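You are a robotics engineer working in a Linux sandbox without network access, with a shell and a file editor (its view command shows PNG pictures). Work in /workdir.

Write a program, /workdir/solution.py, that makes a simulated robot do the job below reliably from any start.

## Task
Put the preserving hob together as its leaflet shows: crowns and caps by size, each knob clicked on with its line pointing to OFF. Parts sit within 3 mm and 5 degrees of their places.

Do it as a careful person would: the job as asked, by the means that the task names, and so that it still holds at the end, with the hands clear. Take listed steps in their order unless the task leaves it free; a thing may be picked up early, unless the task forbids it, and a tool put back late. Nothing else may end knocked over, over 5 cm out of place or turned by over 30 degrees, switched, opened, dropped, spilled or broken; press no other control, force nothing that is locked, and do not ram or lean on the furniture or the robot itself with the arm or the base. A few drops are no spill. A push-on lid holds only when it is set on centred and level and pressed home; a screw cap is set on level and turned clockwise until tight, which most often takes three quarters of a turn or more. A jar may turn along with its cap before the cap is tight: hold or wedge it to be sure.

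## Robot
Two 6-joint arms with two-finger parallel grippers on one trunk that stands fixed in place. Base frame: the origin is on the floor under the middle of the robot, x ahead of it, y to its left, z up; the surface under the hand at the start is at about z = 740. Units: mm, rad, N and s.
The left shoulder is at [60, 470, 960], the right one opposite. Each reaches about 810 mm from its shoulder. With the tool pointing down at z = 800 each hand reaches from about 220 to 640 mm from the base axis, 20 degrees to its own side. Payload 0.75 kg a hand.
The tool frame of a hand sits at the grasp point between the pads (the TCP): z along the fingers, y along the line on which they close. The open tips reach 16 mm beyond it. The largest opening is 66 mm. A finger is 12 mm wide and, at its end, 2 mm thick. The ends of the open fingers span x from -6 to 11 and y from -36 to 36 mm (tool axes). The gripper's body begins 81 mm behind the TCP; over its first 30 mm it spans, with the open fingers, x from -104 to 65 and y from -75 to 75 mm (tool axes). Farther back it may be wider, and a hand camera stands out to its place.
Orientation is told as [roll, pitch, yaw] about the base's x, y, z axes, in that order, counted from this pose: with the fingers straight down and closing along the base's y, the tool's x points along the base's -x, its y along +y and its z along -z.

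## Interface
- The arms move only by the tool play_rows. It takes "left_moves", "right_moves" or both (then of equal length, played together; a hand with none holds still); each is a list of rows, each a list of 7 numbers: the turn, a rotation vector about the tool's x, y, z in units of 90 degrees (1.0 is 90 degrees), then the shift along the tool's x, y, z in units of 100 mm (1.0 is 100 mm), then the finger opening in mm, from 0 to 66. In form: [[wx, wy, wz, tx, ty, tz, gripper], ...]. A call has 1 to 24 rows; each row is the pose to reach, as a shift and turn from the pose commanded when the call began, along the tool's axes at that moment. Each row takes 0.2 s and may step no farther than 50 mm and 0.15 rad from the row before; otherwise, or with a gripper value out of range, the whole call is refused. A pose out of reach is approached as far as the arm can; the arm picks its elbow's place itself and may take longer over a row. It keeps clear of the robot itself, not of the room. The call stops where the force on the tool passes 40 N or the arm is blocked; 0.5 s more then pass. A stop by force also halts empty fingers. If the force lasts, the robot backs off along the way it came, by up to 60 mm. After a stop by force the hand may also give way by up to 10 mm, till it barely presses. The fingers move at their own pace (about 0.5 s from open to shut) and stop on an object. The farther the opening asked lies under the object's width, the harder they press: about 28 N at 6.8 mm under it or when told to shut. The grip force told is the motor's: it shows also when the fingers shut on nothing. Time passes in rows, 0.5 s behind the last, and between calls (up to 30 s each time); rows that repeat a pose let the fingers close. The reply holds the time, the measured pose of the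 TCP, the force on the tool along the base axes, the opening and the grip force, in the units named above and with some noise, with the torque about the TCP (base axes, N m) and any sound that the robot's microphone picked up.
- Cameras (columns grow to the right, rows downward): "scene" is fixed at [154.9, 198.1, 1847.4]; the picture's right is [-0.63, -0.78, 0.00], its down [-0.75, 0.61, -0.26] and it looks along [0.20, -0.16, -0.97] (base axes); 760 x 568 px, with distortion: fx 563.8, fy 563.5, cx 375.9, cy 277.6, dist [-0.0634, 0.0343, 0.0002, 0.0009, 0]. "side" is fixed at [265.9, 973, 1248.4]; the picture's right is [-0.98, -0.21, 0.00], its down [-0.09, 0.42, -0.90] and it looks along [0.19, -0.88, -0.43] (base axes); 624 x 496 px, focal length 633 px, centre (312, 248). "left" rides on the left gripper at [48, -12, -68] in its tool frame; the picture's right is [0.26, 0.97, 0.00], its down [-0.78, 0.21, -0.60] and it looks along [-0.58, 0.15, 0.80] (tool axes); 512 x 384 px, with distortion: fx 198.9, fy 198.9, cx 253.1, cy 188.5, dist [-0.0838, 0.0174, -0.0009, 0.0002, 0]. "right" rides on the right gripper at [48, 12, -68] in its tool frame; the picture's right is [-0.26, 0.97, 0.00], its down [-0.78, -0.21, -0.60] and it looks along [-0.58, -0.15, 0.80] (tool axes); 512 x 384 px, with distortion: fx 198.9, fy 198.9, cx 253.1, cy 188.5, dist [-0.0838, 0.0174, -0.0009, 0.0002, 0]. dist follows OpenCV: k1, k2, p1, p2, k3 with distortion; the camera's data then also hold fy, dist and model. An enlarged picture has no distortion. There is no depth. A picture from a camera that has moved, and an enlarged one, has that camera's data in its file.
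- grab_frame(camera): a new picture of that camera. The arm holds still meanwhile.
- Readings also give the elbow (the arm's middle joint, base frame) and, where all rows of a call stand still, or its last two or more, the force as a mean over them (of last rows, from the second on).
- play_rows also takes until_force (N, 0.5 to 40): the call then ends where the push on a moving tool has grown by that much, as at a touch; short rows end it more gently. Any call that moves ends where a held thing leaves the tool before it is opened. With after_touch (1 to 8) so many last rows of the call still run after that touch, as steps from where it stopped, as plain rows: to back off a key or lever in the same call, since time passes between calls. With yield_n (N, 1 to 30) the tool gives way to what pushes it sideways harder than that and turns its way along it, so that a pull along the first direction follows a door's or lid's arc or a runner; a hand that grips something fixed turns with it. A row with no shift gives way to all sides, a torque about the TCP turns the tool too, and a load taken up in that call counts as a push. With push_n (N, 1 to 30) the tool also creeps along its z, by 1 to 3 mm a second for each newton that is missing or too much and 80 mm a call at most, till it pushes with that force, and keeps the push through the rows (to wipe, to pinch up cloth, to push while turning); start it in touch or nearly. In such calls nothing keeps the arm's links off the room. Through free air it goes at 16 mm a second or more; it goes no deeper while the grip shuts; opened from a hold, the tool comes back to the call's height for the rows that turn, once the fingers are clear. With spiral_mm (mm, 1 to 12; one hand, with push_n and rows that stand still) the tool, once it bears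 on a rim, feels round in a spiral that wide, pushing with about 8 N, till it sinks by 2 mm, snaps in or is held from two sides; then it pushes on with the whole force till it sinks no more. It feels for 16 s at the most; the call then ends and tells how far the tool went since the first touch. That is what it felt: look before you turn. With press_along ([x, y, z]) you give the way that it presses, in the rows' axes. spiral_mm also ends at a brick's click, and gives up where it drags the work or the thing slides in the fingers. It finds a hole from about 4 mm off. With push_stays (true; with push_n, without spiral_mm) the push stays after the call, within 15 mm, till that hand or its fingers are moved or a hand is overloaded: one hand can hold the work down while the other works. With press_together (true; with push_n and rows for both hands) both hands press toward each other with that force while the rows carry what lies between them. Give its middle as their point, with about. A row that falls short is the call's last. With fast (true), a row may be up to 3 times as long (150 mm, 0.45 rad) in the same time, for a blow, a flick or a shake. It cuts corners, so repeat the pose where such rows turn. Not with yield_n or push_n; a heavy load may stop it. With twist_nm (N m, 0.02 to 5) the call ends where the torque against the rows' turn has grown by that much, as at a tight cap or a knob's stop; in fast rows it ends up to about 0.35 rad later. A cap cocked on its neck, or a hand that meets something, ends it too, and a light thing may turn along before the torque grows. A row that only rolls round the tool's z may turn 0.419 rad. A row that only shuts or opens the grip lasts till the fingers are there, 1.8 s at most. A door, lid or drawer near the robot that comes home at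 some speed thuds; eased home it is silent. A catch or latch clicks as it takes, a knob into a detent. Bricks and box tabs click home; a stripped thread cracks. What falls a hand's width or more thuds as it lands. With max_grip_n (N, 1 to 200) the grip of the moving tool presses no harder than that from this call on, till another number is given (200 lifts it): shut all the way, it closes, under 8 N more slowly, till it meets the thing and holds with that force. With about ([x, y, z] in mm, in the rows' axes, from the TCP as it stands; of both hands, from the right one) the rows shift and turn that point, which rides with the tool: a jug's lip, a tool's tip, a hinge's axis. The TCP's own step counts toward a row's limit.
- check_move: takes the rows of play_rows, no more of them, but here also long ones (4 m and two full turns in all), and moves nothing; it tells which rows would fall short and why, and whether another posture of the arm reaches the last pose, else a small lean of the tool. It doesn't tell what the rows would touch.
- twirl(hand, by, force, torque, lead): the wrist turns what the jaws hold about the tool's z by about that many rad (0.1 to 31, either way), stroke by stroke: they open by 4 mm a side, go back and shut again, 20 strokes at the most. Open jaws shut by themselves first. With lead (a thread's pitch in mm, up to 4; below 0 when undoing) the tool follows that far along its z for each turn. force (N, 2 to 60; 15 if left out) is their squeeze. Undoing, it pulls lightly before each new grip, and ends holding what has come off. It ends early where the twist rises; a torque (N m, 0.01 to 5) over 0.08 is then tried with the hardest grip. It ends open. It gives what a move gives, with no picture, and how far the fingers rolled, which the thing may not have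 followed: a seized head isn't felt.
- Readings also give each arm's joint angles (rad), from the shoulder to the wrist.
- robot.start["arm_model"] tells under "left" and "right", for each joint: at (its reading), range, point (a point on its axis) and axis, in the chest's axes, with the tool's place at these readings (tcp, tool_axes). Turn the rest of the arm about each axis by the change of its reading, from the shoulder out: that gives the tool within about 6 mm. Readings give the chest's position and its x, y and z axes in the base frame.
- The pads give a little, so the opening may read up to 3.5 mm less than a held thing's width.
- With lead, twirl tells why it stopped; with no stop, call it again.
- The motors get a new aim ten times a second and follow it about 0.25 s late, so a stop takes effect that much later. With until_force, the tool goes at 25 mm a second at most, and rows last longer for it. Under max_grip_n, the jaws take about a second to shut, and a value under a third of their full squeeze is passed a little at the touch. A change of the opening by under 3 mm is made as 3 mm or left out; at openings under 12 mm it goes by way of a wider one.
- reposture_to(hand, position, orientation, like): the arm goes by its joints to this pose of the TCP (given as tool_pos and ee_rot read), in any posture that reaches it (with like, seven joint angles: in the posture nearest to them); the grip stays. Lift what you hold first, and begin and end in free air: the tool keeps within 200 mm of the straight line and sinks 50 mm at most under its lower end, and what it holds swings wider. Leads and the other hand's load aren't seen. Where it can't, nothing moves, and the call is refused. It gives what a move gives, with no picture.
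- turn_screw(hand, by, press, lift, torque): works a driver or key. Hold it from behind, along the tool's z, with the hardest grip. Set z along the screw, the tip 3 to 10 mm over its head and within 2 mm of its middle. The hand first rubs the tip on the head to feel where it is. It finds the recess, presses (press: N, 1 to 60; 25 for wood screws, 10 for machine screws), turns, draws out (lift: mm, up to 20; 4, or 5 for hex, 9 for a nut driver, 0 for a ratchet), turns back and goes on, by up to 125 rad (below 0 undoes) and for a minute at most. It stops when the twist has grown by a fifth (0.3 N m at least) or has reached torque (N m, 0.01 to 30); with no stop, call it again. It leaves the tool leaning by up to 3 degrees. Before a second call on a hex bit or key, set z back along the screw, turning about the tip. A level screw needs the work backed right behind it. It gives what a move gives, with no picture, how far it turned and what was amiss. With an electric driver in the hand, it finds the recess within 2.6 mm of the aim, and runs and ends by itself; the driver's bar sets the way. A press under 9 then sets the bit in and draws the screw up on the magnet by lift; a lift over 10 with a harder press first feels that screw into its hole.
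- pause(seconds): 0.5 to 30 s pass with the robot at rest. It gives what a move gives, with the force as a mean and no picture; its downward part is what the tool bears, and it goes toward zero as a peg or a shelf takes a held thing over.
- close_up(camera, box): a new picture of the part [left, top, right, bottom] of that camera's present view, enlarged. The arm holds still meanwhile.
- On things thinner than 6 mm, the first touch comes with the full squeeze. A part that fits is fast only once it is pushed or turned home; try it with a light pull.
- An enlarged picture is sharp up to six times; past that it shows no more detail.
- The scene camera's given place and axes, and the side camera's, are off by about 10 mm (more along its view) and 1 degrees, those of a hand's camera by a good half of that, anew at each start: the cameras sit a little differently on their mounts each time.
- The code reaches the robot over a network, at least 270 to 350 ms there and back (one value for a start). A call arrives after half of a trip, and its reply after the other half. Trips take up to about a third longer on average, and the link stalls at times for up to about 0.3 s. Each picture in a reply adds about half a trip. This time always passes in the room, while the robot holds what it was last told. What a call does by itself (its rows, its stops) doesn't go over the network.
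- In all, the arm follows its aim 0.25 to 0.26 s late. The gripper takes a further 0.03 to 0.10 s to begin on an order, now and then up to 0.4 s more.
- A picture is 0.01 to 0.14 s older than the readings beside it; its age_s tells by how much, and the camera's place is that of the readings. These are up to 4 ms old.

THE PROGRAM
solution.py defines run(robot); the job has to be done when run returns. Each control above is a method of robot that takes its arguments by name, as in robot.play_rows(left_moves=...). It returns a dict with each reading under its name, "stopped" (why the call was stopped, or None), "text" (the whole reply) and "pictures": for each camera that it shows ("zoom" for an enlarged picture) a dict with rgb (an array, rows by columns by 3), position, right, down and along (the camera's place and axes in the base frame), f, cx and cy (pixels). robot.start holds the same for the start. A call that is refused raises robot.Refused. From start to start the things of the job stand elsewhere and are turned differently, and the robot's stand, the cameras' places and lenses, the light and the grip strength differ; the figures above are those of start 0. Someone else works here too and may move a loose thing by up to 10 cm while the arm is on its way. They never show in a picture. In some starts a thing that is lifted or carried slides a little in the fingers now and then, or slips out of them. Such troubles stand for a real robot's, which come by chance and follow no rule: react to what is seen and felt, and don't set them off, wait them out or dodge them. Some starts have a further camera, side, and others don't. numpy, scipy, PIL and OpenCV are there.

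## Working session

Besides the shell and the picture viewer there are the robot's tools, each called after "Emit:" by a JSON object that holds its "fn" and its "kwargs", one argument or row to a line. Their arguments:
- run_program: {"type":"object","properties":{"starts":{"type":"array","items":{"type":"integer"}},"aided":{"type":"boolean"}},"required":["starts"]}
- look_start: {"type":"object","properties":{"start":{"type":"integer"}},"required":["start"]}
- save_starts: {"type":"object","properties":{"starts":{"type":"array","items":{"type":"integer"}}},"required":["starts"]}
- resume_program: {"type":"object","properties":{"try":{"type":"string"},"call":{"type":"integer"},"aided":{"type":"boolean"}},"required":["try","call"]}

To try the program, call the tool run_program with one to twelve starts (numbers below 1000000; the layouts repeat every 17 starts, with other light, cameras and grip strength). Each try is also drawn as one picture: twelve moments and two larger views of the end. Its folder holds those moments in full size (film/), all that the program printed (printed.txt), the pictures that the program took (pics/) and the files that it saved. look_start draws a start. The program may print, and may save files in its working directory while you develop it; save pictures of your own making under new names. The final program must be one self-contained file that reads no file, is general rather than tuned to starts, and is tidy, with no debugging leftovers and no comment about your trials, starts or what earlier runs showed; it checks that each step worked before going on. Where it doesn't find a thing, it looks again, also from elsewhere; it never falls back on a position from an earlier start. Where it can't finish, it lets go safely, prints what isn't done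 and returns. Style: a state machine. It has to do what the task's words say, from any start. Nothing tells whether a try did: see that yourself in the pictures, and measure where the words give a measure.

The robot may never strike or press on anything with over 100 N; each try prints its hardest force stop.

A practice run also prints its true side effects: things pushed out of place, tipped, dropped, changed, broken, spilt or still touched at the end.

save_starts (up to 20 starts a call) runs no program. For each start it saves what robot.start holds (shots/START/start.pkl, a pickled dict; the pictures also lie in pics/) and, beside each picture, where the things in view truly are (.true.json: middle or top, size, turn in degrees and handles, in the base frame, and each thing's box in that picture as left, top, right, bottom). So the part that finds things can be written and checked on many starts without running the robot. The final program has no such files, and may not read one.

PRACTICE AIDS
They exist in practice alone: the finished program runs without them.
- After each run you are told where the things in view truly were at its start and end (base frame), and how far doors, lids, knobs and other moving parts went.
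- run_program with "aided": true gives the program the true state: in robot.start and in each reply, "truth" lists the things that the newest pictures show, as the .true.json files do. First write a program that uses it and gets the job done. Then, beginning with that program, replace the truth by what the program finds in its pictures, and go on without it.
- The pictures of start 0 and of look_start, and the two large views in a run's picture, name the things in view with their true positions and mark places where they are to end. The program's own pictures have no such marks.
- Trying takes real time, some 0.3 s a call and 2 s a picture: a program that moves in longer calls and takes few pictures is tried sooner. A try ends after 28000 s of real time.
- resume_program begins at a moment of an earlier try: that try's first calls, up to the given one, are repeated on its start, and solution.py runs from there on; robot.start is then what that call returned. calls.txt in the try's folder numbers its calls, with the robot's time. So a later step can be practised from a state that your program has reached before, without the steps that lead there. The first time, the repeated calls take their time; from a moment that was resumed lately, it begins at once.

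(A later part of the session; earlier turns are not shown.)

```bash
cd /workdir; wc -l src/*.py dev/*.py; cat src/a_geom.py src/b_view.py
```

```text
  120 src/a_geom.py
  164 src/b_view.py
  136 src/c_things.py
   90 src/d_arm.py
  178 src/e_scene.py
  162 src/f_move.py
  187 src/g_plan.py
   59 dev/base.py
    4 dev/build.py
   16 dev/cal1.py
   40 dev/cal2.py
   21 dev/e1.py
   34 dev/e2.py
   43 dev/e3.py
   10 dev/fing0.py
   25 dev/fing1.py
   20 dev/fing2.py
   15 dev/fing3.py
   55 dev/fing4.py
   22 dev/fr.py
   73 dev/geo1.py
   22 dev/geo2.py
   52 dev/hobfit0.py
   21 dev/kin.py
   21 dev/lib.py
   11 dev/sheet.py
   23 dev/t1.py
   27 dev/t2.py
    6 dev/t3.py
   17 dev/t4.py
   10 dev/t5.py
    6 dev/t6.py
   21 dev/t7.py
   49 dev/vis.py
   11 dev/x1.py
 1771 total
from dataclasses import dataclass

import cv2
import numpy as np
from scipy.spatial import ConvexHull
from scipy.spatial.transform import Rotation


# ---------------------------------------------------------------- poses (4 x 4, mm and rad)

def pose(shift=(0, 0, 0), turn=(0, 0, 0)):
    """Pose from a shift and a rotation vector; both may be stacks."""
    shift, turn = np.broadcast_arrays(np.asarray(shift, float), np.asarray(turn, float))
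    out = np.tile(np.eye(4), shift.shape[:-1] + (1, 1))
    out[..., :3, :3] = Rotation.from_rotvec(turn.reshape(-1, 3).copy()).as_matrix().reshape(shift.shape + (3,))
    out[..., :3, 3] = shift
    return out


def spin(axis, angle):
    """Turn about x, y or z (axis 0, 1, 2); the angle may be a stack."""
    angle = np.asarray(angle, float)
    out = np.tile(np.eye(4), angle.shape + (1, 1))
    i, j = (axis + 1) % 3, (axis + 2) % 3
    out[..., i, i] = out[..., j, j] = np.cos(angle)
    out[..., j, i] = np.sin(angle)
    out[..., i, j] = -np.sin(angle)
    return out


def inv(T):
    return np.linalg.inv(T)


def carry(T, points):
    """Points of a frame, told in the frame's parent."""
    return np.asarray(points, float) @ np.swapaxes(T[..., :3, :3], -1, -2) + T[..., None, :3, 3]


def twist(T):
    """Shift and rotation vector of a pose, as six numbers."""
    turn = Rotation.from_matrix(T[..., :3, :3].reshape(-1, 3, 3)).as_rotvec()
    return np.concatenate([T[..., :3, 3], turn.reshape(T.shape[:-2] + (3,))], -1)


def wrap(angle, period=2 * np.pi):
    return (angle + period / 2) % period - period / 2


def heading(T):
    return np.arctan2(T[..., 1, 0], T[..., 0, 0])


def lean(T):
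    return np.arccos(np.clip(T[..., 2, 2], -1, 1))


def unit(v):
    return v / (np.linalg.norm(v, axis=-1, keepdims=True) + 1e-12)


UP = np.array([0., 0., 1.])


# ---------------------------------------------------------------- shapes made of convex pieces

class Piece:
    """A convex solid of one colour, with points spread along its edges."""

    def __init__(self, corners, colour, spacing=2., decal=False, creases=False):
        self.corners = np.asarray(corners, float)
        self.colour, self.decal, self.creases = colour, decal, creases
        hull = ConvexHull(self.corners)
        faces = hull.equations
        self.planes = np.unique(faces.round(5), axis=0)
        self.middle = self.corners.mean(0)
        self.radius = np.linalg.norm(self.corners - self.middle, axis=1).max()
        rows = []
        for i, k in np.ndindex(hull.neighbors.shape):
            j = hull.neighbors[i, k]
            if j > i and faces[i, :3] @ faces[j, :3] < .9999:
                a, b = self.corners[np.delete(hull.simplices[i], k)]
                length = np.linalg.norm(b - a)
                count = max(1, round(length / spacing)) if length > .3 else 0
                rows += [[a + (b - a) * (n + .5) / count, (b - a) / length, faces[i, :3], faces[j, :3]]
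                         for n in range(count)]
        self.edges = np.array(rows)

    def meets(self, eye, points, margin=0., reach=np.inf):
        """Which rays from the eye through the points enter the piece within reach times their length."""
        rays = points - eye
        hit = np.linalg.norm(np.cross(unit(rays), self.middle - eye), axis=1) < self.radius + 2 * max(margin, 0)
        if hit.any():
            rate = rays[hit] @ self.planes[:, :3].T
            at = (margin - self.planes @ np.append(eye, 1)) / np.where(abs(rate) < 1e-9, 1e-9, rate)
            enter, leave = np.where(rate < 0, at, 0).max(1), np.where(rate >= 0, at, np.inf).min(1)
            hit[hit] = (enter < leave) & (enter < reach)
        return hit


def lathe(profile, x=0., y=0., sides=48):
    """Corners of a turned body from its (radius, height) profile."""
    a = np.arange(sides) * 2 * np.pi / sides
    return np.vstack([np.c_[x + r * np.cos(a), y + r * np.sin(a), np.full(sides, z)] for r, z in profile])


def block(xs, ys, zs):
    return np.array([(x, y, z) for x in xs for y in ys for z in zs], float)


def hides(eye, points, things, margin):
    """Which of the points have one of the (shape, pose) things in their line of sight."""
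    hidden = np.zeros(len(points), bool)
    for shape, T in things:
        back = inv(T)
        own_eye, own_points = carry(back, [eye])[0], carry(back, points)
        for piece in shape:
            if not piece.decal:
                hidden |= piece.meets(own_eye, own_points, margin)
    return hidden


# ---------------------------------------------------------------- pictures and edge fitting

def camera_pose(picture):
    u, _, v = np.linalg.svd(np.array([picture['right'], picture['down'], picture['along']], float).T)
    T = pose(picture['position'])
    T[:3, :3] = u @ v
    return T


def likeness(rgb, colour):
    """A value that rises by about 1 from the usual background to the named colour."""
    r, g, b = rgb[..., 0], rgb[..., 1], rgb[..., 2]
    if colour == 'black':
        return -.7 * np.log(rgb.max(-1) + 25)
    if colour == 'white':
        return .7 * np.log(rgb.min(-1) + 40)
    if colour == 'brass':
        return 3 * (g - b) / (r + g + b + 30)
    if colour == 'grey':                                 # brightness and hue: a step of either sign counts
        return 2 * np.log(g + 25) + 3j * np.log((r + 40) / (b + 40))
    redness = 2 * (r - g) / (r + g + 30)
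    return redness if colour == 'red' else -redness


class View:
    """A picture with the pose that its camera is believed to have."""

    def __init__(self, picture, T, blockers=()):
        self.rgb = np.asarray(picture['rgb'], np.float32)
        self.size = np.array(self.rgb.shape[1::-1])
        self.focal = np.array([picture['f'], picture.get('fy', picture['f'])])
        self.centre = np.array([picture['cx'], picture['cy']]) - .5
        self.dist = np.array(picture.get('dist', np.zeros(5)), float)
        self.T, self.blockers = T, list(blockers)

    def local(self, points):
        return (points - self.T[:3, 3]) @ self.T[:3, :3]

    def project(self, points):
        q = self.local(points)
        depth = np.maximum(q[..., 2], 1e-3)
        x, y = q[..., 0] / depth, q[..., 1] / depth
        if self.dist.any():
            k1, k2, p1, p2, k3 = self.dist
            r = np.minimum(x * x + y * y, 6)
            gain = 1 + r * (k1 + r * (k2 + r * k3))
            x, y = (x * gain + 2 * p1 * x * y + p2 * (r + 2 * x * x),
                    y * gain + 2 * p2 * x * y + p1 * (r + 2 * y * y))
        return np.stack([x, y], -1) * self.focal + self.centre

    def shows(self, points, border=5):
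        px = self.project(points)
        return ((px > border) & (px < self.size - 1 - border)).all(-1) & (self.local(points)[..., 2] > 15)

    def on_plane(self, px, z):
        """Where the rays through these pixels meet the level plane at height z."""
        matrix = np.array([[self.focal[0], 0, self.centre[0]], [0, self.focal[1], self.centre[1]], [0, 0, 1]])
        flat = cv2.undistortPoints(np.array(px, float).reshape(-1, 1, 2), matrix, self.dist).reshape(-1, 2)
        rays = np.c_[flat, np.ones(len(flat))] @ self.T[:3, :3].T
        return self.T[:3, 3] + rays * ((z - self.T[2, 3]) / rays[:, 2:])

    def sample(self, px):
        px = np.asarray(px, np.float32)
        return cv2.remap(self.rgb, px[..., 0], px[..., 1], cv2.INTER_LINEAR, borderMode=cv2.BORDER_REPLICATE)

    def scale(self, points):
        """Pixels per millimetre at the points."""
        return self.focal[0] / np.maximum(self.local(points)[..., 2], 15)


def outline(view, shape, T, blockers=()):
    """Visible edge points of a shape: places in its frame, outward normals in the picture, colours."""
    eye = carry(inv(T), [view.T[:3, 3]])[0]
    found, colours = [], []
    for piece in shape:
        point, _, n1, n2 = piece.edges.transpose(1, 0, 2)
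        front1, front2 = ((eye - point) * n1).sum(1) > 0, ((eye - point) * n2).sum(1) > 0
        edges = piece.edges[(front1 != front2) | (piece.creases & front1 & front2 & ((n1 * n2).sum(1) < .3))]
        edges = edges[view.shows(carry(T, edges[:, 0]))] if piece.colour else edges[:0]
        for other in shape:
            if other is not piece and not other.decal and len(edges):
                reach = np.inf if other.colour == piece.colour and not piece.decal else .999
                edges = edges[~other.meets(eye, edges[:, 0], -.02, reach)]
        found.append(edges)
        colours += [piece.colour] * len(edges)
    edges, colours = np.vstack(found), np.array(colours, str)
    clear = ~hides(view.T[:3, 3], carry(T, edges[:, 0]), view.blockers + list(blockers), 1.)
    point, along, n1, n2 = edges[clear].transpose(1, 0, 2)
    px = view.project(carry(T, point))
    tangent = unit(view.project(carry(T, point + .1 * along)) - px)
    normal = np.c_[-tangent[:, 1], tangent[:, 0]]
    outward = view.project(carry(T, point + .1 * unit(n1 + n2))) - px
    return point, normal * np.where((normal * outward).sum(1) < 0, -1, 1)[:, None], colours[clear]


def edge_strength(view, px, normal, colours, reach):
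    """How much of an edge of each point's colour lies at the offsets -reach .. reach px along its normal."""
    steps = np.arange(-reach - 2, reach + 3.)
    side = np.c_[-normal[:, 1], normal[:, 0]]
    rgb = sum(view.sample((px + k * side)[:, None] + steps[:, None] * normal[:, None]) for k in (-1.5, 0, 1.5)) / 3
    strength = np.zeros((len(px), 2 * reach + 1))
    for colour in np.unique(colours):
        f = likeness(rgb[colours == colour], colour)
        drop = (f[:, :-4] + f[:, 1:-3] - f[:, 3:-1] - f[:, 4:]) / 2
        strength[colours == colour] = abs(drop) if colour == 'grey' else drop
    return strength, rgb[:, 2:-2]


def match_edges(view, shape, T, span, blockers=()):
    """For each visible edge point the best edge in the picture within span mm, and whether there is one."""
    point, normal, colours = outline(view, shape, T, blockers)
    if not len(point):
        return point, normal, np.zeros((0, 2)), np.zeros(0, bool)
    px = view.project(carry(T, point))
    limit = np.clip(span * view.scale(carry(T, point)), 2.5, 80)
    reach = int(limit.max()) + 4
    strength, rgb = edge_strength(view, px, normal, colours, reach)
    offsets = np.arange(-reach, reach + 1)
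    peak = (strength >= np.roll(strength, 1, 1)) & (strength >= np.roll(strength, -1, 1))
    near = offsets / limit[:, None]
    merit = np.where(peak & (abs(near) <= 1), np.tanh(2 * strength) * np.exp(-.7 * near ** 2), -1)
    best = np.clip(merit.argmax(1), 3, 2 * reach - 3)
    rows = np.arange(len(best))
    found = (merit[rows, best] > 0) & (strength[rows, best] > .12)
    window = rgb[rows[:, None], best[:, None] + np.arange(-3, 4)]
    change = window[:, -1] - window[:, 0]
    part = ((window - window[:, :1]) * change[:, None]).sum(2) / ((change ** 2).sum(1, keepdims=True) + 1e-6)
    shift = offsets[best] + np.clip(3.5 - part.clip(0, 1).sum(1), -1.5, 1.5)
    return point, normal, px + normal * shift[:, None], found


class Fit:
    """The pose of a shape that best explains the edges in some views.

    The spread gives the standard deviation of the first guess along and about the axes of the
    pivot frame. `info` is the information of the pictures alone in that frame, and `share` the
    part of the expected edge points that were found in their place."""

    def __init__(self, views, shape, guess, spread, spans, pivot=None, blockers=(), begin=None):
        pivot = guess if pivot is None else pivot
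        place = lambda x: pivot @ pose(x[..., :3], x[..., 3:]) @ inv(pivot) @ guess
        prior = np.diag(1 / np.maximum(spread, 1e-6) ** 2)
        x = np.zeros(6) if begin is None else twist(inv(pivot) @ begin @ inv(guess) @ pivot)
        nudge = np.vstack([np.zeros(6), np.eye(6) * 1e-5])
        for span in spans:
            matches = [(view, *match_edges(view, shape, place(x), span, blockers)) for view in views]
            soft = np.concatenate([np.maximum(span / 4 * view.scale(carry(place(x), point)), .6)
                                   for view, point, *_ in matches])
            found = np.concatenate([m[4] for m in matches])
            for _ in range(4):
                poses = place(x + nudge)
                miss = np.hstack([((view.project(carry(poses, point)) - px) * normal).sum(-1)
                                  for view, point, normal, px, _ in matches])
                slope = (miss[1:] - miss[0]) / 1e-5
                weight = found / (1 + (miss[0] / soft) ** 2) ** 2 / (2 * soft) ** 2
                self.info = slope * weight @ slope.T
                x = x - np.linalg.solve(self.info + prior, slope * weight @ miss[0] + prior @ x)
        self.T, self.x, self.matches = place(x), x, matches
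        self.good = found & (abs(miss[0]) < 2 * soft)
        self.count = int(self.good.sum())
        self.share = self.count / max(len(found), 20)
        self.doubt = np.sqrt(np.diag(np.linalg.inv(self.info + prior)))
```

```bash
cd /workdir; cat src/c_things.py src/d_arm.py
```

```text
# ---------------------------------------------------------------- the hob, its parts and the hand

TABLE = 740.
DECK, PLATE = 42., 47.                                   # heights of the hob's top and plates over the table
BURNERS = {'large': (125., 29.), 'small': (0., 21.), 'medium': (-125., 25.)}    # y on the hob, crown radius
BURNER_X, STEM_X = 30., -65.


def prism(x=0., y=0., half=(0., 0.), radius=0., top=0.):
    """An obstacle: a rounded upright block, solid down to the table."""
    return x, y, *half, radius, top


@dataclass(eq=False)
class Kind:
    """What is known about one sort of part. Its frame is at the middle of its foot."""
    name: str
    shape: list
    prisms: list
    radius: float
    height: float
    symmetry: int           # how many turns about z look alike; 0 for a round part
    least_share: float      # of its edges must be found for it to count as seen
    width: float            # between the fingers
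    grip_at: tuple          # where the fingertips go
    seats: list             # its places, in the hob's frame
    depth: float            # how far it sinks from first meeting its seat
    let_go: float           # how far above its seat the fingers may open


def tube_kind():
    shape = [Piece(lathe([(7.5, 0), (9, 1.5), (9, 24)]), 'brass', 1.),
             Piece(lathe([(10.5, 24), (10.5, 41), (8.5, 43)]), 'brass', 1.),
             Piece(lathe([(5.25, 43), (5.25, 43.01)], sides=24), 'black', decal=True)]
    return Kind('mixer tube', shape, [prism(radius=10.5, top=43)], radius=10.5, height=43, symmetry=0,
                least_share=.3, width=21, grip_at=(0, 0, 30), depth=24, let_go=10,
                seats=[(BURNER_X, y, PLATE - 24) for y, _ in BURNERS.values()])


def crown_kind(size):
    y, r = BURNERS[size]
    shape = [Piece(lathe([(r - 6.5, 0), (r - 5.5, 1), (r - 5.5, 7)]), None),
             Piece(lathe([(r, 7), (r, 25)]), 'grey', creases=True),
             Piece(lathe([(12.5, 25), (12.5, 25.01)]), 'grey', decal=True)]
    return Kind(size + ' crown', shape, [prism(radius=r, top=25)], radius=r, height=25, symmetry=0,
                least_share=.55, width=2 * r, grip_at=(0, 0, 14), depth=18, let_go=1,
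                seats=[(BURNER_X, y, PLATE + 1)])


def cap_kind(size):
    y, r = BURNERS[size][0], BURNERS[size][1] + 1
    shape = [Piece(lathe([(9.5, 0), (10.5, 1), (10.5, 6)]), 'black'),
             Piece(lathe([(r, 6), (r, 13), (.7 * r, 14.4), (.35 * r, 15.2), (1, 15.5)]), 'black')]
    return Kind(size + ' cap', shape, [prism(radius=r, top=15.5)], radius=r, height=15.5, symmetry=0,
                least_share=.65, width=2 * r, grip_at=(0, 0, 6.5), depth=6, let_go=.5,
                seats=[(BURNER_X, y, PLATE + 20)])


def support_kind():
    side = [block((47.8, 55), (-55, 55), (0, 8)), block((48, 55), (-3.5, 3.5), (8, 52)),
            block((18, 55), (-3.5, 3.5), (44, 52))]
    shape = [Piece(carry(spin(2, k * np.pi / 2), corners), 'black', 3.) for k in range(4) for corners in side]
    prisms = [p for s in (1, -1) for p in (
        prism(s * 36.5, 0, (18.5, 3.5), top=52), prism(0, s * 36.5, (3.5, 18.5), top=52),
        prism(s * 51.5, 0, (3.5, 55), top=8), prism(0, s * 51.5, (55, 3.5), top=8))]
    return Kind('pan support', shape, prisms, radius=78, height=52, symmetry=4,
                least_share=.65, width=7, grip_at=(-27, 0, 44), depth=5, let_go=0,
                seats=[(BURNER_X, y, DECK) for y, _ in BURNERS.values()])


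def knob_kind():
    ridge = np.vstack([block((-17, 17), (-4, 4), (13, 25)), block((-15, 15), (-6, 6), (13, 25)),
                       block((-15, 15), (-4, 4), (27,))])
    shape = [Piece(lathe([(18, 0), (18, 13.5)]), 'black'), Piece(ridge, 'black'),
             Piece(block((3.5, 15.5), (-1.25, 1.25), (27, 27.01)), 'white', .7, decal=True)]
    return Kind('knob', shape, [prism(radius=18, top=13.5), prism(half=(17, 6), top=27)], radius=18, height=27,
                symmetry=1, least_share=.65, width=12, grip_at=(0, 0, 18), depth=11, let_go=0,
                seats=[(STEM_X, y, DECK + 1) for y, _ in BURNERS.values()])


TUBE, SUPPORT, KNOB = tube_kind(), support_kind(), knob_kind()
CROWNS, CAPS = [crown_kind(size) for size in BURNERS], [cap_kind(size) for size in BURNERS]
STEPS = [[TUBE], CROWNS, CAPS, [SUPPORT], [KNOB]]        # in the leaflet's order
KINDS = [kind for step in STEPS for kind in step]


def hob_model():
    shape = [Piece(block((-100, 100), (-195, 195), (8, DECK)), 'red', 6.)]
    prisms = [prism(half=(100, 195), top=DECK), prism(0, -205, (100, 10), top=30)]
    for y, r in BURNERS.values():
        shape += [
            Piece(block((BURNER_X - 47, BURNER_X + 47), (y - 47, y + 47), (PLATE - .01, PLATE)), 'steel', 4., True),
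            Piece(block((-45, -39), (y - 1.2, y + 1.2), (DECK, DECK + .01)), 'white', 1.5, True),
            Piece(lathe([(3, DECK), (3, DECK + 11), (2, DECK + 12)], STEM_X, y, 16), 'brass', 1.5),
            Piece(lathe([(r + 2, PLATE), (r + 2, PLATE + 8)], BURNER_X, y, 16), None, 50.),
            Piece(lathe([(2.5, PLATE), (2.5, PLATE + 20)], BURNER_X + 27, y - 26, 6), None, 50.)]
        prisms += [prism(BURNER_X, y, (47, 47), top=PLATE), prism(BURNER_X, y, radius=r + 2, top=PLATE + 8),
                   prism(BURNER_X + 27, y - 26, radius=2.5, top=PLATE + 20), prism(STEM_X, y, radius=3, top=DECK + 12)]
    prisms += [prism(260 + k * 25, 0, (100, 270), top=100 + k * 55) for k in range(5)]     # the leaflet behind it
    return shape, prisms


HOB, HOB_PRISMS = hob_model()

# The hand's frame has the tool's axes and lies midway between the fingertips.
TIPS = pose((2.5, 0, 16))
MOUNTS = {'left': inv(TIPS) @ pose((47.7, -12.8, -67.8), (-.5435, -.419, 1.2638)),
          'right': inv(TIPS) @ pose((47.7, 12.8, -67.8), (-.448, -.582, 1.7592))}


def finger_corners(back):
    """Cross-section of the +y finger at a distance behind its tip, with the hand shut."""
    inner, outer = 4.95 + .368 * back, 4.95 + .193 * back
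    return np.vstack([block((-inner, inner), (.102 * back,), (-back,)),
                      block((-outer, outer), (1.8 + .446 * back,), (-back,))])


FINGER_ENDS = [Piece(np.vstack([finger_corners(0), finger_corners(30)]) * (1, s, 1), 'black', 1.) for s in (1, -1)]
FINGER_ROOTS = [Piece(np.vstack([finger_corners(30), finger_corners(72) + (1, 0, 0)]) * (1, s, 1), None, 50.)
                for s in (1, -1)]


def fingers_at(T, opening):
    """The fingers as things that block the view."""
    return [([end, root], T @ pose((0, s * opening / 2, 0)))
            for end, root, s in zip(FINGER_ENDS, FINGER_ROOTS, (1, -1))]


def finger_shape(opening):
    """The ends of both fingers, with only the edges that show against the background."""
    shape = [Piece(end.corners + (0, s * opening / 2, 0), 'black', 1.) for end, s in zip(FINGER_ENDS, (1, -1))]
    for piece in shape:
        piece.edges = piece.edges[piece.edges[:, 0, 2] > -29.5]
    return shape


# ---------------------------------------------------------------- arm kinematics and calibration

SHOULDERS = {'left': np.array([60., 470., 960.]), 'right': np.array([60., -470., 960.])}
UPPER_ARM, FOREARM, WRIST = 305.9, 299.5, 199.7
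DOWN = np.diag([-1., 1., -1., 1.])                       # the tool with zero roll, pitch and yaw
FLANGE = pose((WRIST, 0, 0)) @ spin(1, np.pi / 2)


def forward(q):
    """Tool pose from the shoulder for the joint angles (waist, shoulder, elbow, roll, pitch, roll)."""
    q = np.moveaxis(q, -1, 0)
    return (spin(2, q[0]) @ spin(1, q[1]) @ pose((UPPER_ARM, 0, 0)) @ spin(1, q[2]) @ pose((FOREARM, 0, 0))
            @ spin(0, q[3]) @ spin(1, q[4]) @ spin(0, q[5]) @ FLANGE)


def backward(T):
    """Elbow-up joint angles for a tool pose from the shoulder; out of reach the elbow angle is zero."""
    wrist = T @ inv(FLANGE)
    x, y, z = np.moveaxis(wrist[..., :3, 3], -1, 0)
    waist = np.arctan2(y, x)
    elbow = np.arccos(np.clip((x * x + y * y + z * z - UPPER_ARM ** 2 - FOREARM ** 2) / (2 * UPPER_ARM * FOREARM), -1, 1))
    shoulder = -np.arctan2(z, np.hypot(x, y)) - np.arctan2(FOREARM * np.sin(elbow), UPPER_ARM + FOREARM * np.cos(elbow))
    m = spin(1, -shoulder - elbow) @ spin(2, -waist) @ wrist
    return np.stack([waist, shoulder, elbow, np.arctan2(m[..., 1, 0], -m[..., 2, 0]),
                     np.arccos(np.clip(m[..., 0, 0], -1, 1)), np.arctan2(m[..., 0, 1], m[..., 0, 2])], -1)


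class Calibration:
    """How the hand's true pose follows from the joint angles that the motors tell.

    The unknowns are the shoulder's pose, a slack at the hand, and for each joint an offset and a
    gain, with a sag under gravity at the shoulder and elbow."""

    SPREAD = np.r_[[15] * 2, 8, [.01] * 2, .025, [1.5] * 3, [.01] * 3, [.03] * 3, [.04] * 3, [.015] * 6, [.03] * 2]
    TYPICAL = np.array([0, -.8, 1.1, 0, 1.2, 0])

    def __init__(self, side):
        self.shoulder = pose(SHOULDERS[side])
        self.values = np.zeros(len(self.SPREAD))
        self.sightings = []

    def joint_error(self, q, v):
        error = v[12:18] + v[18:24] * (q - self.TYPICAL)
        error[..., 1] += v[24] * (np.cos(q[..., 1]) - np.cos(self.TYPICAL[1]))
        error[..., 2] += v[25] * (np.cos(q[..., 1] + q[..., 2]) - 1)
        return error

    def ends(self, v):
        return self.shoulder @ pose(v[:3], v[3:6]), TIPS @ pose(v[6:9], v[9:12])

    def hand(self, q, v=None):
        v = self.values if v is None else v
        base, tips = self.ends(v)
        return base @ forward(q + self.joint_error(q, v)) @ tips

    def joints(self, hand):
        base, tips = self.ends(self.values)
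        q = true = backward(inv(base) @ hand @ inv(tips))
        for _ in range(3):
            q = true - self.joint_error(q, self.values)
        q[..., 2] *= true[..., 2] > 0
        return q

    def learn(self, q, hand, info):
        """Take in that the hand was seen at a pose, with that information in its own frame."""
        slop = np.diag(np.r_[[.5] * 3, [.003] * 3] ** 2)
        cover = np.linalg.inv(info + np.diag(np.r_[[1e-4] * 3, [1.] * 3])) + slop
        self.sightings.append((q, inv(hand), np.linalg.cholesky(np.linalg.inv(cover)).T))
        qs, backs, roots = map(np.array, zip(*self.sightings))
        misses = lambda v: (roots @ twist(backs @ self.hand(qs, v))[..., None])[..., 0]
        for _ in range(3):
            miss = misses(self.values)
            weight = np.repeat(1 / np.sqrt(1 + (miss ** 2).sum(1) / 30), 6)
            slope = np.array([(misses(self.values + step) - miss).ravel() * 1e3 * weight
                              for step in np.diag(self.SPREAD) * 1e-3])
            self.values -= self.SPREAD * np.linalg.solve(
                slope @ slope.T + np.eye(len(slope)), slope @ (miss.ravel() * weight) + self.values / self.SPREAD)


def fit_mount(picture, side, opening):
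    """The hand camera's pose on the hand, from the fingers in its picture, and how well they fit."""
    view, shape = View(picture, MOUNTS[side]), finger_shape(opening)
    spread = np.r_[[7] * 3, [.01] * 3]
    fits = [Fit([view], shape, np.eye(4), spread, (12, 8, 4, 2, 1, .6), MOUNTS[side],
                begin=pose(MOUNTS[side][:3, :3] @ (dx, dy, 0)))
            for dx, dy in ((0, 0), (9, 0), (-9, 0), (0, 9), (0, -9))]
    best = max(fits, key=lambda fit: fit.count)
    return inv(best.T) @ MOUNTS[side], best.share
```

```bash
cd /workdir; cat src/e_scene.py src/f_move.py
```

```text
# ---------------------------------------------------------------- the scene camera

WORK_AREA = np.array([(215., -580.), (860., 670.)])      # corners of the part of the table that is searched
MAP_SCALE = 1.4                                          # pixels per mm of the view from straight above


def zoom_box(picture, centre, factor):
    """The box about a pixel that enlarges the picture by a factor."""
    size = np.array(picture['rgb'].shape[1::-1])
    half = size / factor / 2
    centre = np.clip(centre, half, size - half)
    return [int(v) for v in np.r_[centre - half, centre + half].round()]


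def level(T, z):
    """The pose set upright at a height."""
    return pose((*T[:2, 3], z), (0, 0, heading(T)))


def rough_hob(view):
    """The hob's pose from the red patch of its size, or None."""
    red = cv2.morphologyEx((likeness(view.rgb, 'red') > .45).astype(np.uint8), cv2.MORPH_OPEN, np.ones((3, 3)))
    best, least = None, 90.
    for contour in cv2.findContours(red, cv2.RETR_EXTERNAL, cv2.CHAIN_APPROX_NONE)[0]:
        if len(contour) > 100:
            rim = view.on_plane(contour[:, 0], TABLE + .7 * DECK)[:, :2]
            centre, size, angle = cv2.minAreaRect(rim.astype(np.float32))
            misfit = abs(min(size) - 205) + abs(max(size) - 395)
            if misfit < least and (WORK_AREA[0] < centre).all() and (centre < WORK_AREA[1]).all():
                yaw = wrap(np.radians(angle + 90 * (size[0] > size[1])), np.pi)
                best, least = pose((*centre, TABLE), (0, 0, yaw)), misfit
    return best


def from_above(views):
    """Join enlarged views of one camera into a picture that looks straight down on the work area."""
    eye = views[0].T[:3, 3]
    T = pose(eye)
    T[:3, :3] = [[0, -1, 0], [-1, 0, 0], [0, 0, -1]]
    width, height = ((WORK_AREA[1] - WORK_AREA[0])[::-1] * MAP_SCALE).astype(int)
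    cy, cx = (WORK_AREA[1] - eye[:2]) * MAP_SCALE + .5
    rgb = np.full((height, width, 3), 128)
    top = View({'rgb': rgb, 'f': MAP_SCALE * (eye[2] - TABLE), 'cx': cx, 'cy': cy}, T)
    corners = block(*WORK_AREA.T, (TABLE,))
    for view in views:
        warp = cv2.getPerspectiveTransform(np.float32(view.project(corners) - 2), np.float32(top.project(corners)))
        cv2.warpPerspective(view.rgb[2:-2, 2:-2], warp, (width, height), top.rgb, borderMode=cv2.BORDER_TRANSPARENT)
    return top


def table_front(top, hob):
    """How far in front of the hob's middle the table ends."""
    xs = -np.arange(140., 400.)
    points = carry(hob, block(xs, np.arange(-200., 200., 4.), (0,))).reshape(len(xs), -1, 3)
    rgb = np.log(top.sample(top.project(points)) + 10)
    step = np.median(np.linalg.norm(rgb[3:] - rgb[:-3], axis=2), axis=1)
    ends = (step > .3) | ~top.shows(points[3:]).all(1)
    return -xs[ends.argmax() if ends.any() else -1]


def flat_marks(kind):
    """Edges that look the same from anywhere above: their colour, height, and points and normals for each turn."""
    a = np.arange(24) * np.pi / 12
    ring = np.c_[np.cos(a), np.sin(a)]
    if kind is SUPPORT:
        side = np.array([(x, y, nx, 0) for x, nx in ((55.5, 1), (47.3, -1)) for y in (-40, -27, -14, 14, 27, 40)])
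        turns = np.arange(20) * np.pi / 40
        frames = [spin(2, turn + np.arange(4) * np.pi / 2)[:, :2, :2].transpose(0, 2, 1) for turn in turns]
        return 'black', 4, [(t, np.vstack(side[:, :2] @ f), np.vstack(side[:, 2:] @ f)) for t, f in zip(turns, frames)]
    if kind in CROWNS:
        return 'grey', 25, [(0, np.vstack([ring * kind.radius, ring * 12]), np.vstack([ring, ring]))]
    return ('brass', 34, [(0, ring * 10.5, ring)]) if kind is TUBE else ('black', 9, [(0, ring * kind.radius, ring)])


def candidates(top, kind, floor, count):
    """The most likely poses of a kind of part that stands at the floor's height."""
    colour, height, turns = flat_marks(kind)
    shrink = 2
    small = cv2.resize(top.rgb, None, fx=1 / shrink, fy=1 / shrink, interpolation=cv2.INTER_AREA)
    f = likeness(cv2.GaussianBlur(small, (0, 0), .7), colour)
    gy, gx = np.gradient(f)
    norm = np.hypot(abs(gx), abs(gy)) + .05
    gx, gy = np.pad(gx / norm, 70), np.pad(gy / norm, 70)
    scale = top.scale(np.array([0, 0, floor + height])) / shrink
    scores = np.zeros((len(turns), *f.shape), np.float32)
    for score, (_, points, normals) in zip(scores, turns):
        for (row, column), (nx, ny) in zip((70 - points * scale).round().astype(int), normals):
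            window = np.s_[row:row + f.shape[0], column:column + f.shape[1]]
            drop = gy[window] * np.float32(nx) + gx[window] * np.float32(ny)
            score += abs(drop) if colour == 'grey' else drop
    best = scores.max(0) / len(turns[0][1])
    rows, columns = np.nonzero((best >= cv2.dilate(best, np.ones((11, 11)))) & (best > .22))
    order = np.argsort(-best[rows, columns])[:count]
    if not len(order):
        return []
    rows, columns = rows[order], columns[order]
    places = top.on_plane((np.c_[columns, rows] + .5) * shrink - .5, floor + height)
    return [pose((x, y, floor), (0, 0, turns[k][0]))
            for (x, y, _), k in zip(places, scores[:, rows, columns].argmax(0))]


def knob_turn(view, T):
    """The knob's pose turned so that its line lies on the brightest stripe of its top."""
    turned = T @ spin(2, np.arange(72) * np.pi / 36)
    stripe = block((6, 8, 10, 12, 14), (0,), (KNOB.height,))
    return turned[view.sample(view.project(carry(turned, stripe))).min(2).mean(1).argmax()]


def looks_right(view, kind, T):
    """Whether the picture has the colours that a loose part of this kind would give it."""
    def ring(radius, z):
        return view.sample(view.project(carry(T, lathe([(radius, z)], sides=16)))[None])[0]

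    def light(radius, z):
        return np.median(ring(radius, z).max(1))

    around = np.percentile(ring(kind.radius + 14, 9).max(1), 70)
    if kind is TUBE:
        return np.median(likeness(ring(7, 43), 'brass')) > .5 and light(3, 43) < .7 * light(7, 43)
    if kind in CROWNS:
        return light(6, 25) < .8 * light(17, 25) and light(17, 25) > .55 * around
    return kind is SUPPORT or light(.75 * kind.radius, 13.5) < .68 * around


def fit_standing(view, kind, guess, things=()):
    """Fit a part that stands level near the guess; None if there is none."""
    spread = np.r_[4, 4, 0, 0, 0, .1 * bool(kind.symmetry)]
    if kind is KNOB:
        guess = knob_turn(view, Fit([view], kind.shape[:1], guess, spread * (1, 1, 1, 1, 1, 0), (4, 2)).T)
    fit = Fit([view], kind.shape, guess, spread, (5 if kind is TUBE else 3, 2, 2), blockers=things)
    return fit if fit.share > kind.least_share and looks_right(view, kind, fit.T) else None


class SceneCamera:
    """The fixed camera, set right against the hob."""

    def __init__(self, robot):
        self.robot = robot
        self.T = camera_pose(robot.start['pictures']['scene'])

    def whole(self):
        self.frame = self.robot.grab_frame(camera='scene')['pictures']['scene']
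        return View(self.frame, self.T)

    def enlarged(self, px, factor):
        reply = self.robot.close_up(camera='scene', box=zoom_box(self.frame, px, factor))
        return View(reply['pictures']['zoom'], self.T)

    def near(self, point, factor):
        return self.enlarged(View(self.frame, self.T).project(np.asarray(point)), factor)

    def calibrate(self):
        """Find the hob and correct the camera's pose so that the hob stands on the table. None if not seen."""
        whole = self.whole()
        guess = rough_hob(whole)
        if guess is None:
            return None
        spread = np.r_[25, 25, 35, [.025] * 3]
        fit = Fit([whole], HOB, guess, spread, (25, 15, 8, 4, 2), self.T)
        views = [self.near(point, 4) for point in carry(fit.T, [(0, -110, DECK), (0, 110, DECK)])]
        fit = Fit(views, HOB, guess, spread, (5, 3, 1.5, .8, .5), self.T, begin=fit.T)
        if fit.share < .5:
            return None
        hob = level(fit.T, TABLE)
        self.T = hob @ inv(fit.T) @ self.T
        return hob

    def overview(self):
        """A sharp picture of the work area from straight above."""
        whole = self.whole()
        xs, ys = (np.linspace(low + 20, high - 60, 25) for low, high in WORK_AREA.T)
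        px = whole.project(block(xs, ys, (TABLE,)))
        px = px[((px > 0) & (px < whole.size)).all(1)]
        step = whole.size / 3 - 8
        cells = np.unique(((px - px.min(0)) // step), axis=0)
        return from_above([self.enlarged(px.min(0) + (cell + .5) * step, 3) for cell in cells])


# ---------------------------------------------------------------- moving an arm

OPEN = 66.
FULL_REACH = 596.                                        # shoulder to wrist, with the elbow still a little bent
WRIST_BEHIND = WRIST + TIPS[2, 3]                        # from the fingertips to the wrist


def hand_pose(position, yaw, tilt):
    """The hand facing along yaw, its fingers tilted forward from straight down."""
    return pose(position) @ spin(2, yaw) @ spin(1, -np.asarray(tilt)) @ DOWN


def sweep(side, start, end, count):
    """Hand poses that swing the wrist about the shoulder while the fingertips change height evenly."""
    shoulder = SHOULDERS[side]

    def polar(T):
        x, y, _ = T[:3, 3] - WRIST_BEHIND * T[:3, 2] - shoulder
        bearing = np.arctan2(y, x)
        angles = Rotation.from_matrix((spin(2, -bearing) @ T @ DOWN)[:3, :3]).as_euler('xyz')
        return np.r_[bearing, np.hypot(x, y), T[2, 3], angles]

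    bearing, radius, z, roll, pitch, yaw = np.linspace(polar(start), polar(end), count).T
    path = spin(2, bearing + yaw) @ spin(1, pitch) @ spin(0, roll) @ DOWN
    wrist = shoulder + np.c_[radius * np.cos(bearing), radius * np.sin(bearing), 0 * z]
    path[:, :3, 3] = wrist + WRIST_BEHIND * path[:, :3, 2]
    path[:, 2, 3] = z
    return path


def straight(start, end, count):
    change = twist(inv(start) @ end) * np.linspace(0, 1, count)[:, None]
    return start @ pose(change[:, :3], change[:, 3:])


def within_reach(side, path):
    """The hand poses, drawn in towards the shoulder where the arm would be stretched."""
    wrist = path[:, :3, 3] - WRIST_BEHIND * path[:, :3, 2] - SHOULDERS[side]
    room = np.sqrt(FULL_REACH ** 2 - wrist[:, 2] ** 2) / np.linalg.norm(wrist[:, :2], axis=1)
    return pose(wrist * (1, 1, 0) * np.minimum(room - 1, 0)[:, None]) @ path


class Arm:
    """One arm: its commanded pose, its readings and its camera."""

    FRICTION = np.array([.003, .012, .005, .001, .001, .004])     # how far each joint trails its command
    SAG = np.array([0, .02, .008, 0, .002, 0])

    def __init__(self, robot, side):
        self.robot, self.side = robot, side
        self.calibration = Calibration(side)
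        self.mount = MOUNTS[side]
        self.reply = robot.start
        self.command = self.reading()
        self.opening = OPEN
        self.sag = self.SAG.copy()
        self.trend = np.zeros(6)
        self.camera_offsets = []
        self.synced = False

    def reading(self):
        roll, pitch, yaw = self.reply[self.side + '_ee_rot']
        return pose(self.reply[self.side + '_tool_pos']) @ spin(2, yaw) @ spin(1, pitch) @ spin(0, roll) @ DOWN

    def angles(self, tool):
        return backward(inv(self.calibration.shoulder) @ tool)

    def hand(self):
        return self.calibration.hand(self.angles(self.reading()))

    def width(self):
        return self.reply[self.side + '_grip_width']

    def play(self, tools, **options):
        """Command the tool poses row by row. False if the robot stopped the move."""
        for first in range(0, len(tools), 24):
            rows = twist(inv(self.command) @ np.array(tools[first:first + 24]))
            moves = [[*(row[3:] * 2 / np.pi).tolist(), *(row[:3] / 100).tolist(), float(self.opening)] for row in rows]
            self.reply = self.robot.play_rows(**{self.side + '_moves': moves}, **options)
            if self.reply['stopped']:
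                self.command, self.synced = self.reading(), False
                return False
            self.command = tools[first:first + 24][-1]
        return True

    def sync(self):
        """Make the commanded pose known again; the hand has to be in free air."""
        self.command = pose(3 * UP) @ self.reading()
        angles = Rotation.from_matrix((self.command @ DOWN)[:3, :3]).as_euler('xyz')
        self.reply = self.robot.reposture_to(
            hand=self.side, position=self.command[:3, 3].tolist(), orientation=angles.tolist(),
            like=[float(a) for a in self.reply[self.side + '_joint angles']])
        self.synced, self.trend = True, np.zeros(6)

    def follow(self, path, step=42., free=True, **options):
        """Lead the hand along a dense path of true poses, at most `step` mm a row, allowing for sag and friction."""
        q = self.calibration.joints(path)
        now = self.angles(self.reading())
        last_leg = q[-1] - q[max(0, len(q) - 1 - max(1, len(q) // 8))]
        moving = abs(q[-1] - now) > .0012
        trend = np.where(abs(last_leg) > .002, np.sign(last_leg), np.where(moving, np.sign(q[-1] - now), self.trend))
        ramp = np.linspace(0, 1, len(q))[:, None] ** .3
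        lead = (self.angles(self.command) - q[0]) * (1 - ramp) + (trend * self.FRICTION - self.sag) * ramp
        aims = q + lead
        aims[:, 2] = np.maximum(aims[:, 2], .15)
        tools = self.calibration.shoulder @ forward(aims)
        change = twist(inv(tools[:-1]) @ tools[1:])
        effort = np.maximum(np.linalg.norm(change[:, :3], axis=1) / step, np.linalg.norm(change[:, 3:], axis=1) / .135)
        effort = np.r_[0, np.cumsum(effort + 1e-9)]
        pace = np.ones(int(effort[-1]) + 1) if effort[-1] < 2 else np.r_[.5, np.ones(int(effort[-1])), .5, .2]
        marks = np.cumsum(pace) / pace.sum() * effort[-1]
        aims = np.stack([np.interp(marks, effort, column) for column in aims.T], 1)
        done = self.play(list(self.calibration.shoulder @ forward(np.vstack([aims, aims[-1]]))), **options)
        self.trend = trend
        if done and free:
            self.sag -= .8 * (q[-1] - self.angles(self.reading()))
        return done

    def shift(self, target, step=42., **options):
        """Move the hand in a straight line."""
        return self.follow(straight(self.hand(), target, 25), step, **options)

    def settle(self, target, point=(0, 0, 0), slack=(.6, .6, 1.2, .012), tries=5):
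        """Bring a point of the hand to where the target pose has it, within the slack in x, y, z and yaw."""
        for _ in range(tries):
            hand = self.hand()
            miss = np.r_[carry(hand, [point])[0] - carry(target, [point])[0], heading(hand @ inv(target))]
            if (abs(miss) < slack).all():
                return True
            if not self.shift(target):
                break
        return False

    def grip(self, opening, rows=2, **options):
        self.opening = opening
        return self.play([self.command] * rows, **options)

    def view(self, picture, blockers):
        """The view of a picture of this hand's camera, with the hand's pose and joint angles as it was taken."""
        tool = camera_pose(picture) @ inv(TIPS @ MOUNTS[self.side])
        self.camera_offsets.append(self.reading()[:3, 3] - tool[:3, 3])
        q = self.angles(pose(np.median(self.camera_offsets, axis=0)) @ tool)
        hand = self.calibration.hand(q)
        view = View(picture, hand @ self.mount, fingers_at(hand, self.width()) + list(blockers))
        view.hand, view.q, view.picture = hand, q, picture
        return view

    def look(self, blockers=()):
        return self.view(self.robot.grab_frame(camera=self.side)['pictures'][self.side], blockers)

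    def look_closer(self, whole, points, blockers=()):
        """An enlarged view of the region that the points take up in the whole view."""
        px = np.clip(whole.project(points), 0, whole.size)
        factor = np.clip((whole.size / (np.ptp(px, axis=0) + 30)).min(), 1.3, 4)
        box = zoom_box(whole.picture, (px.min(0) + px.max(0)) / 2, factor)
        return self.view(self.robot.close_up(camera=self.side, box=box)['pictures']['zoom'], blockers)

    def parking(self):
        y = np.sign(SHOULDERS[self.side][1])
        return hand_pose((40, 200 * y, 985), np.arctan2(-270 * y, -20), 0)
```

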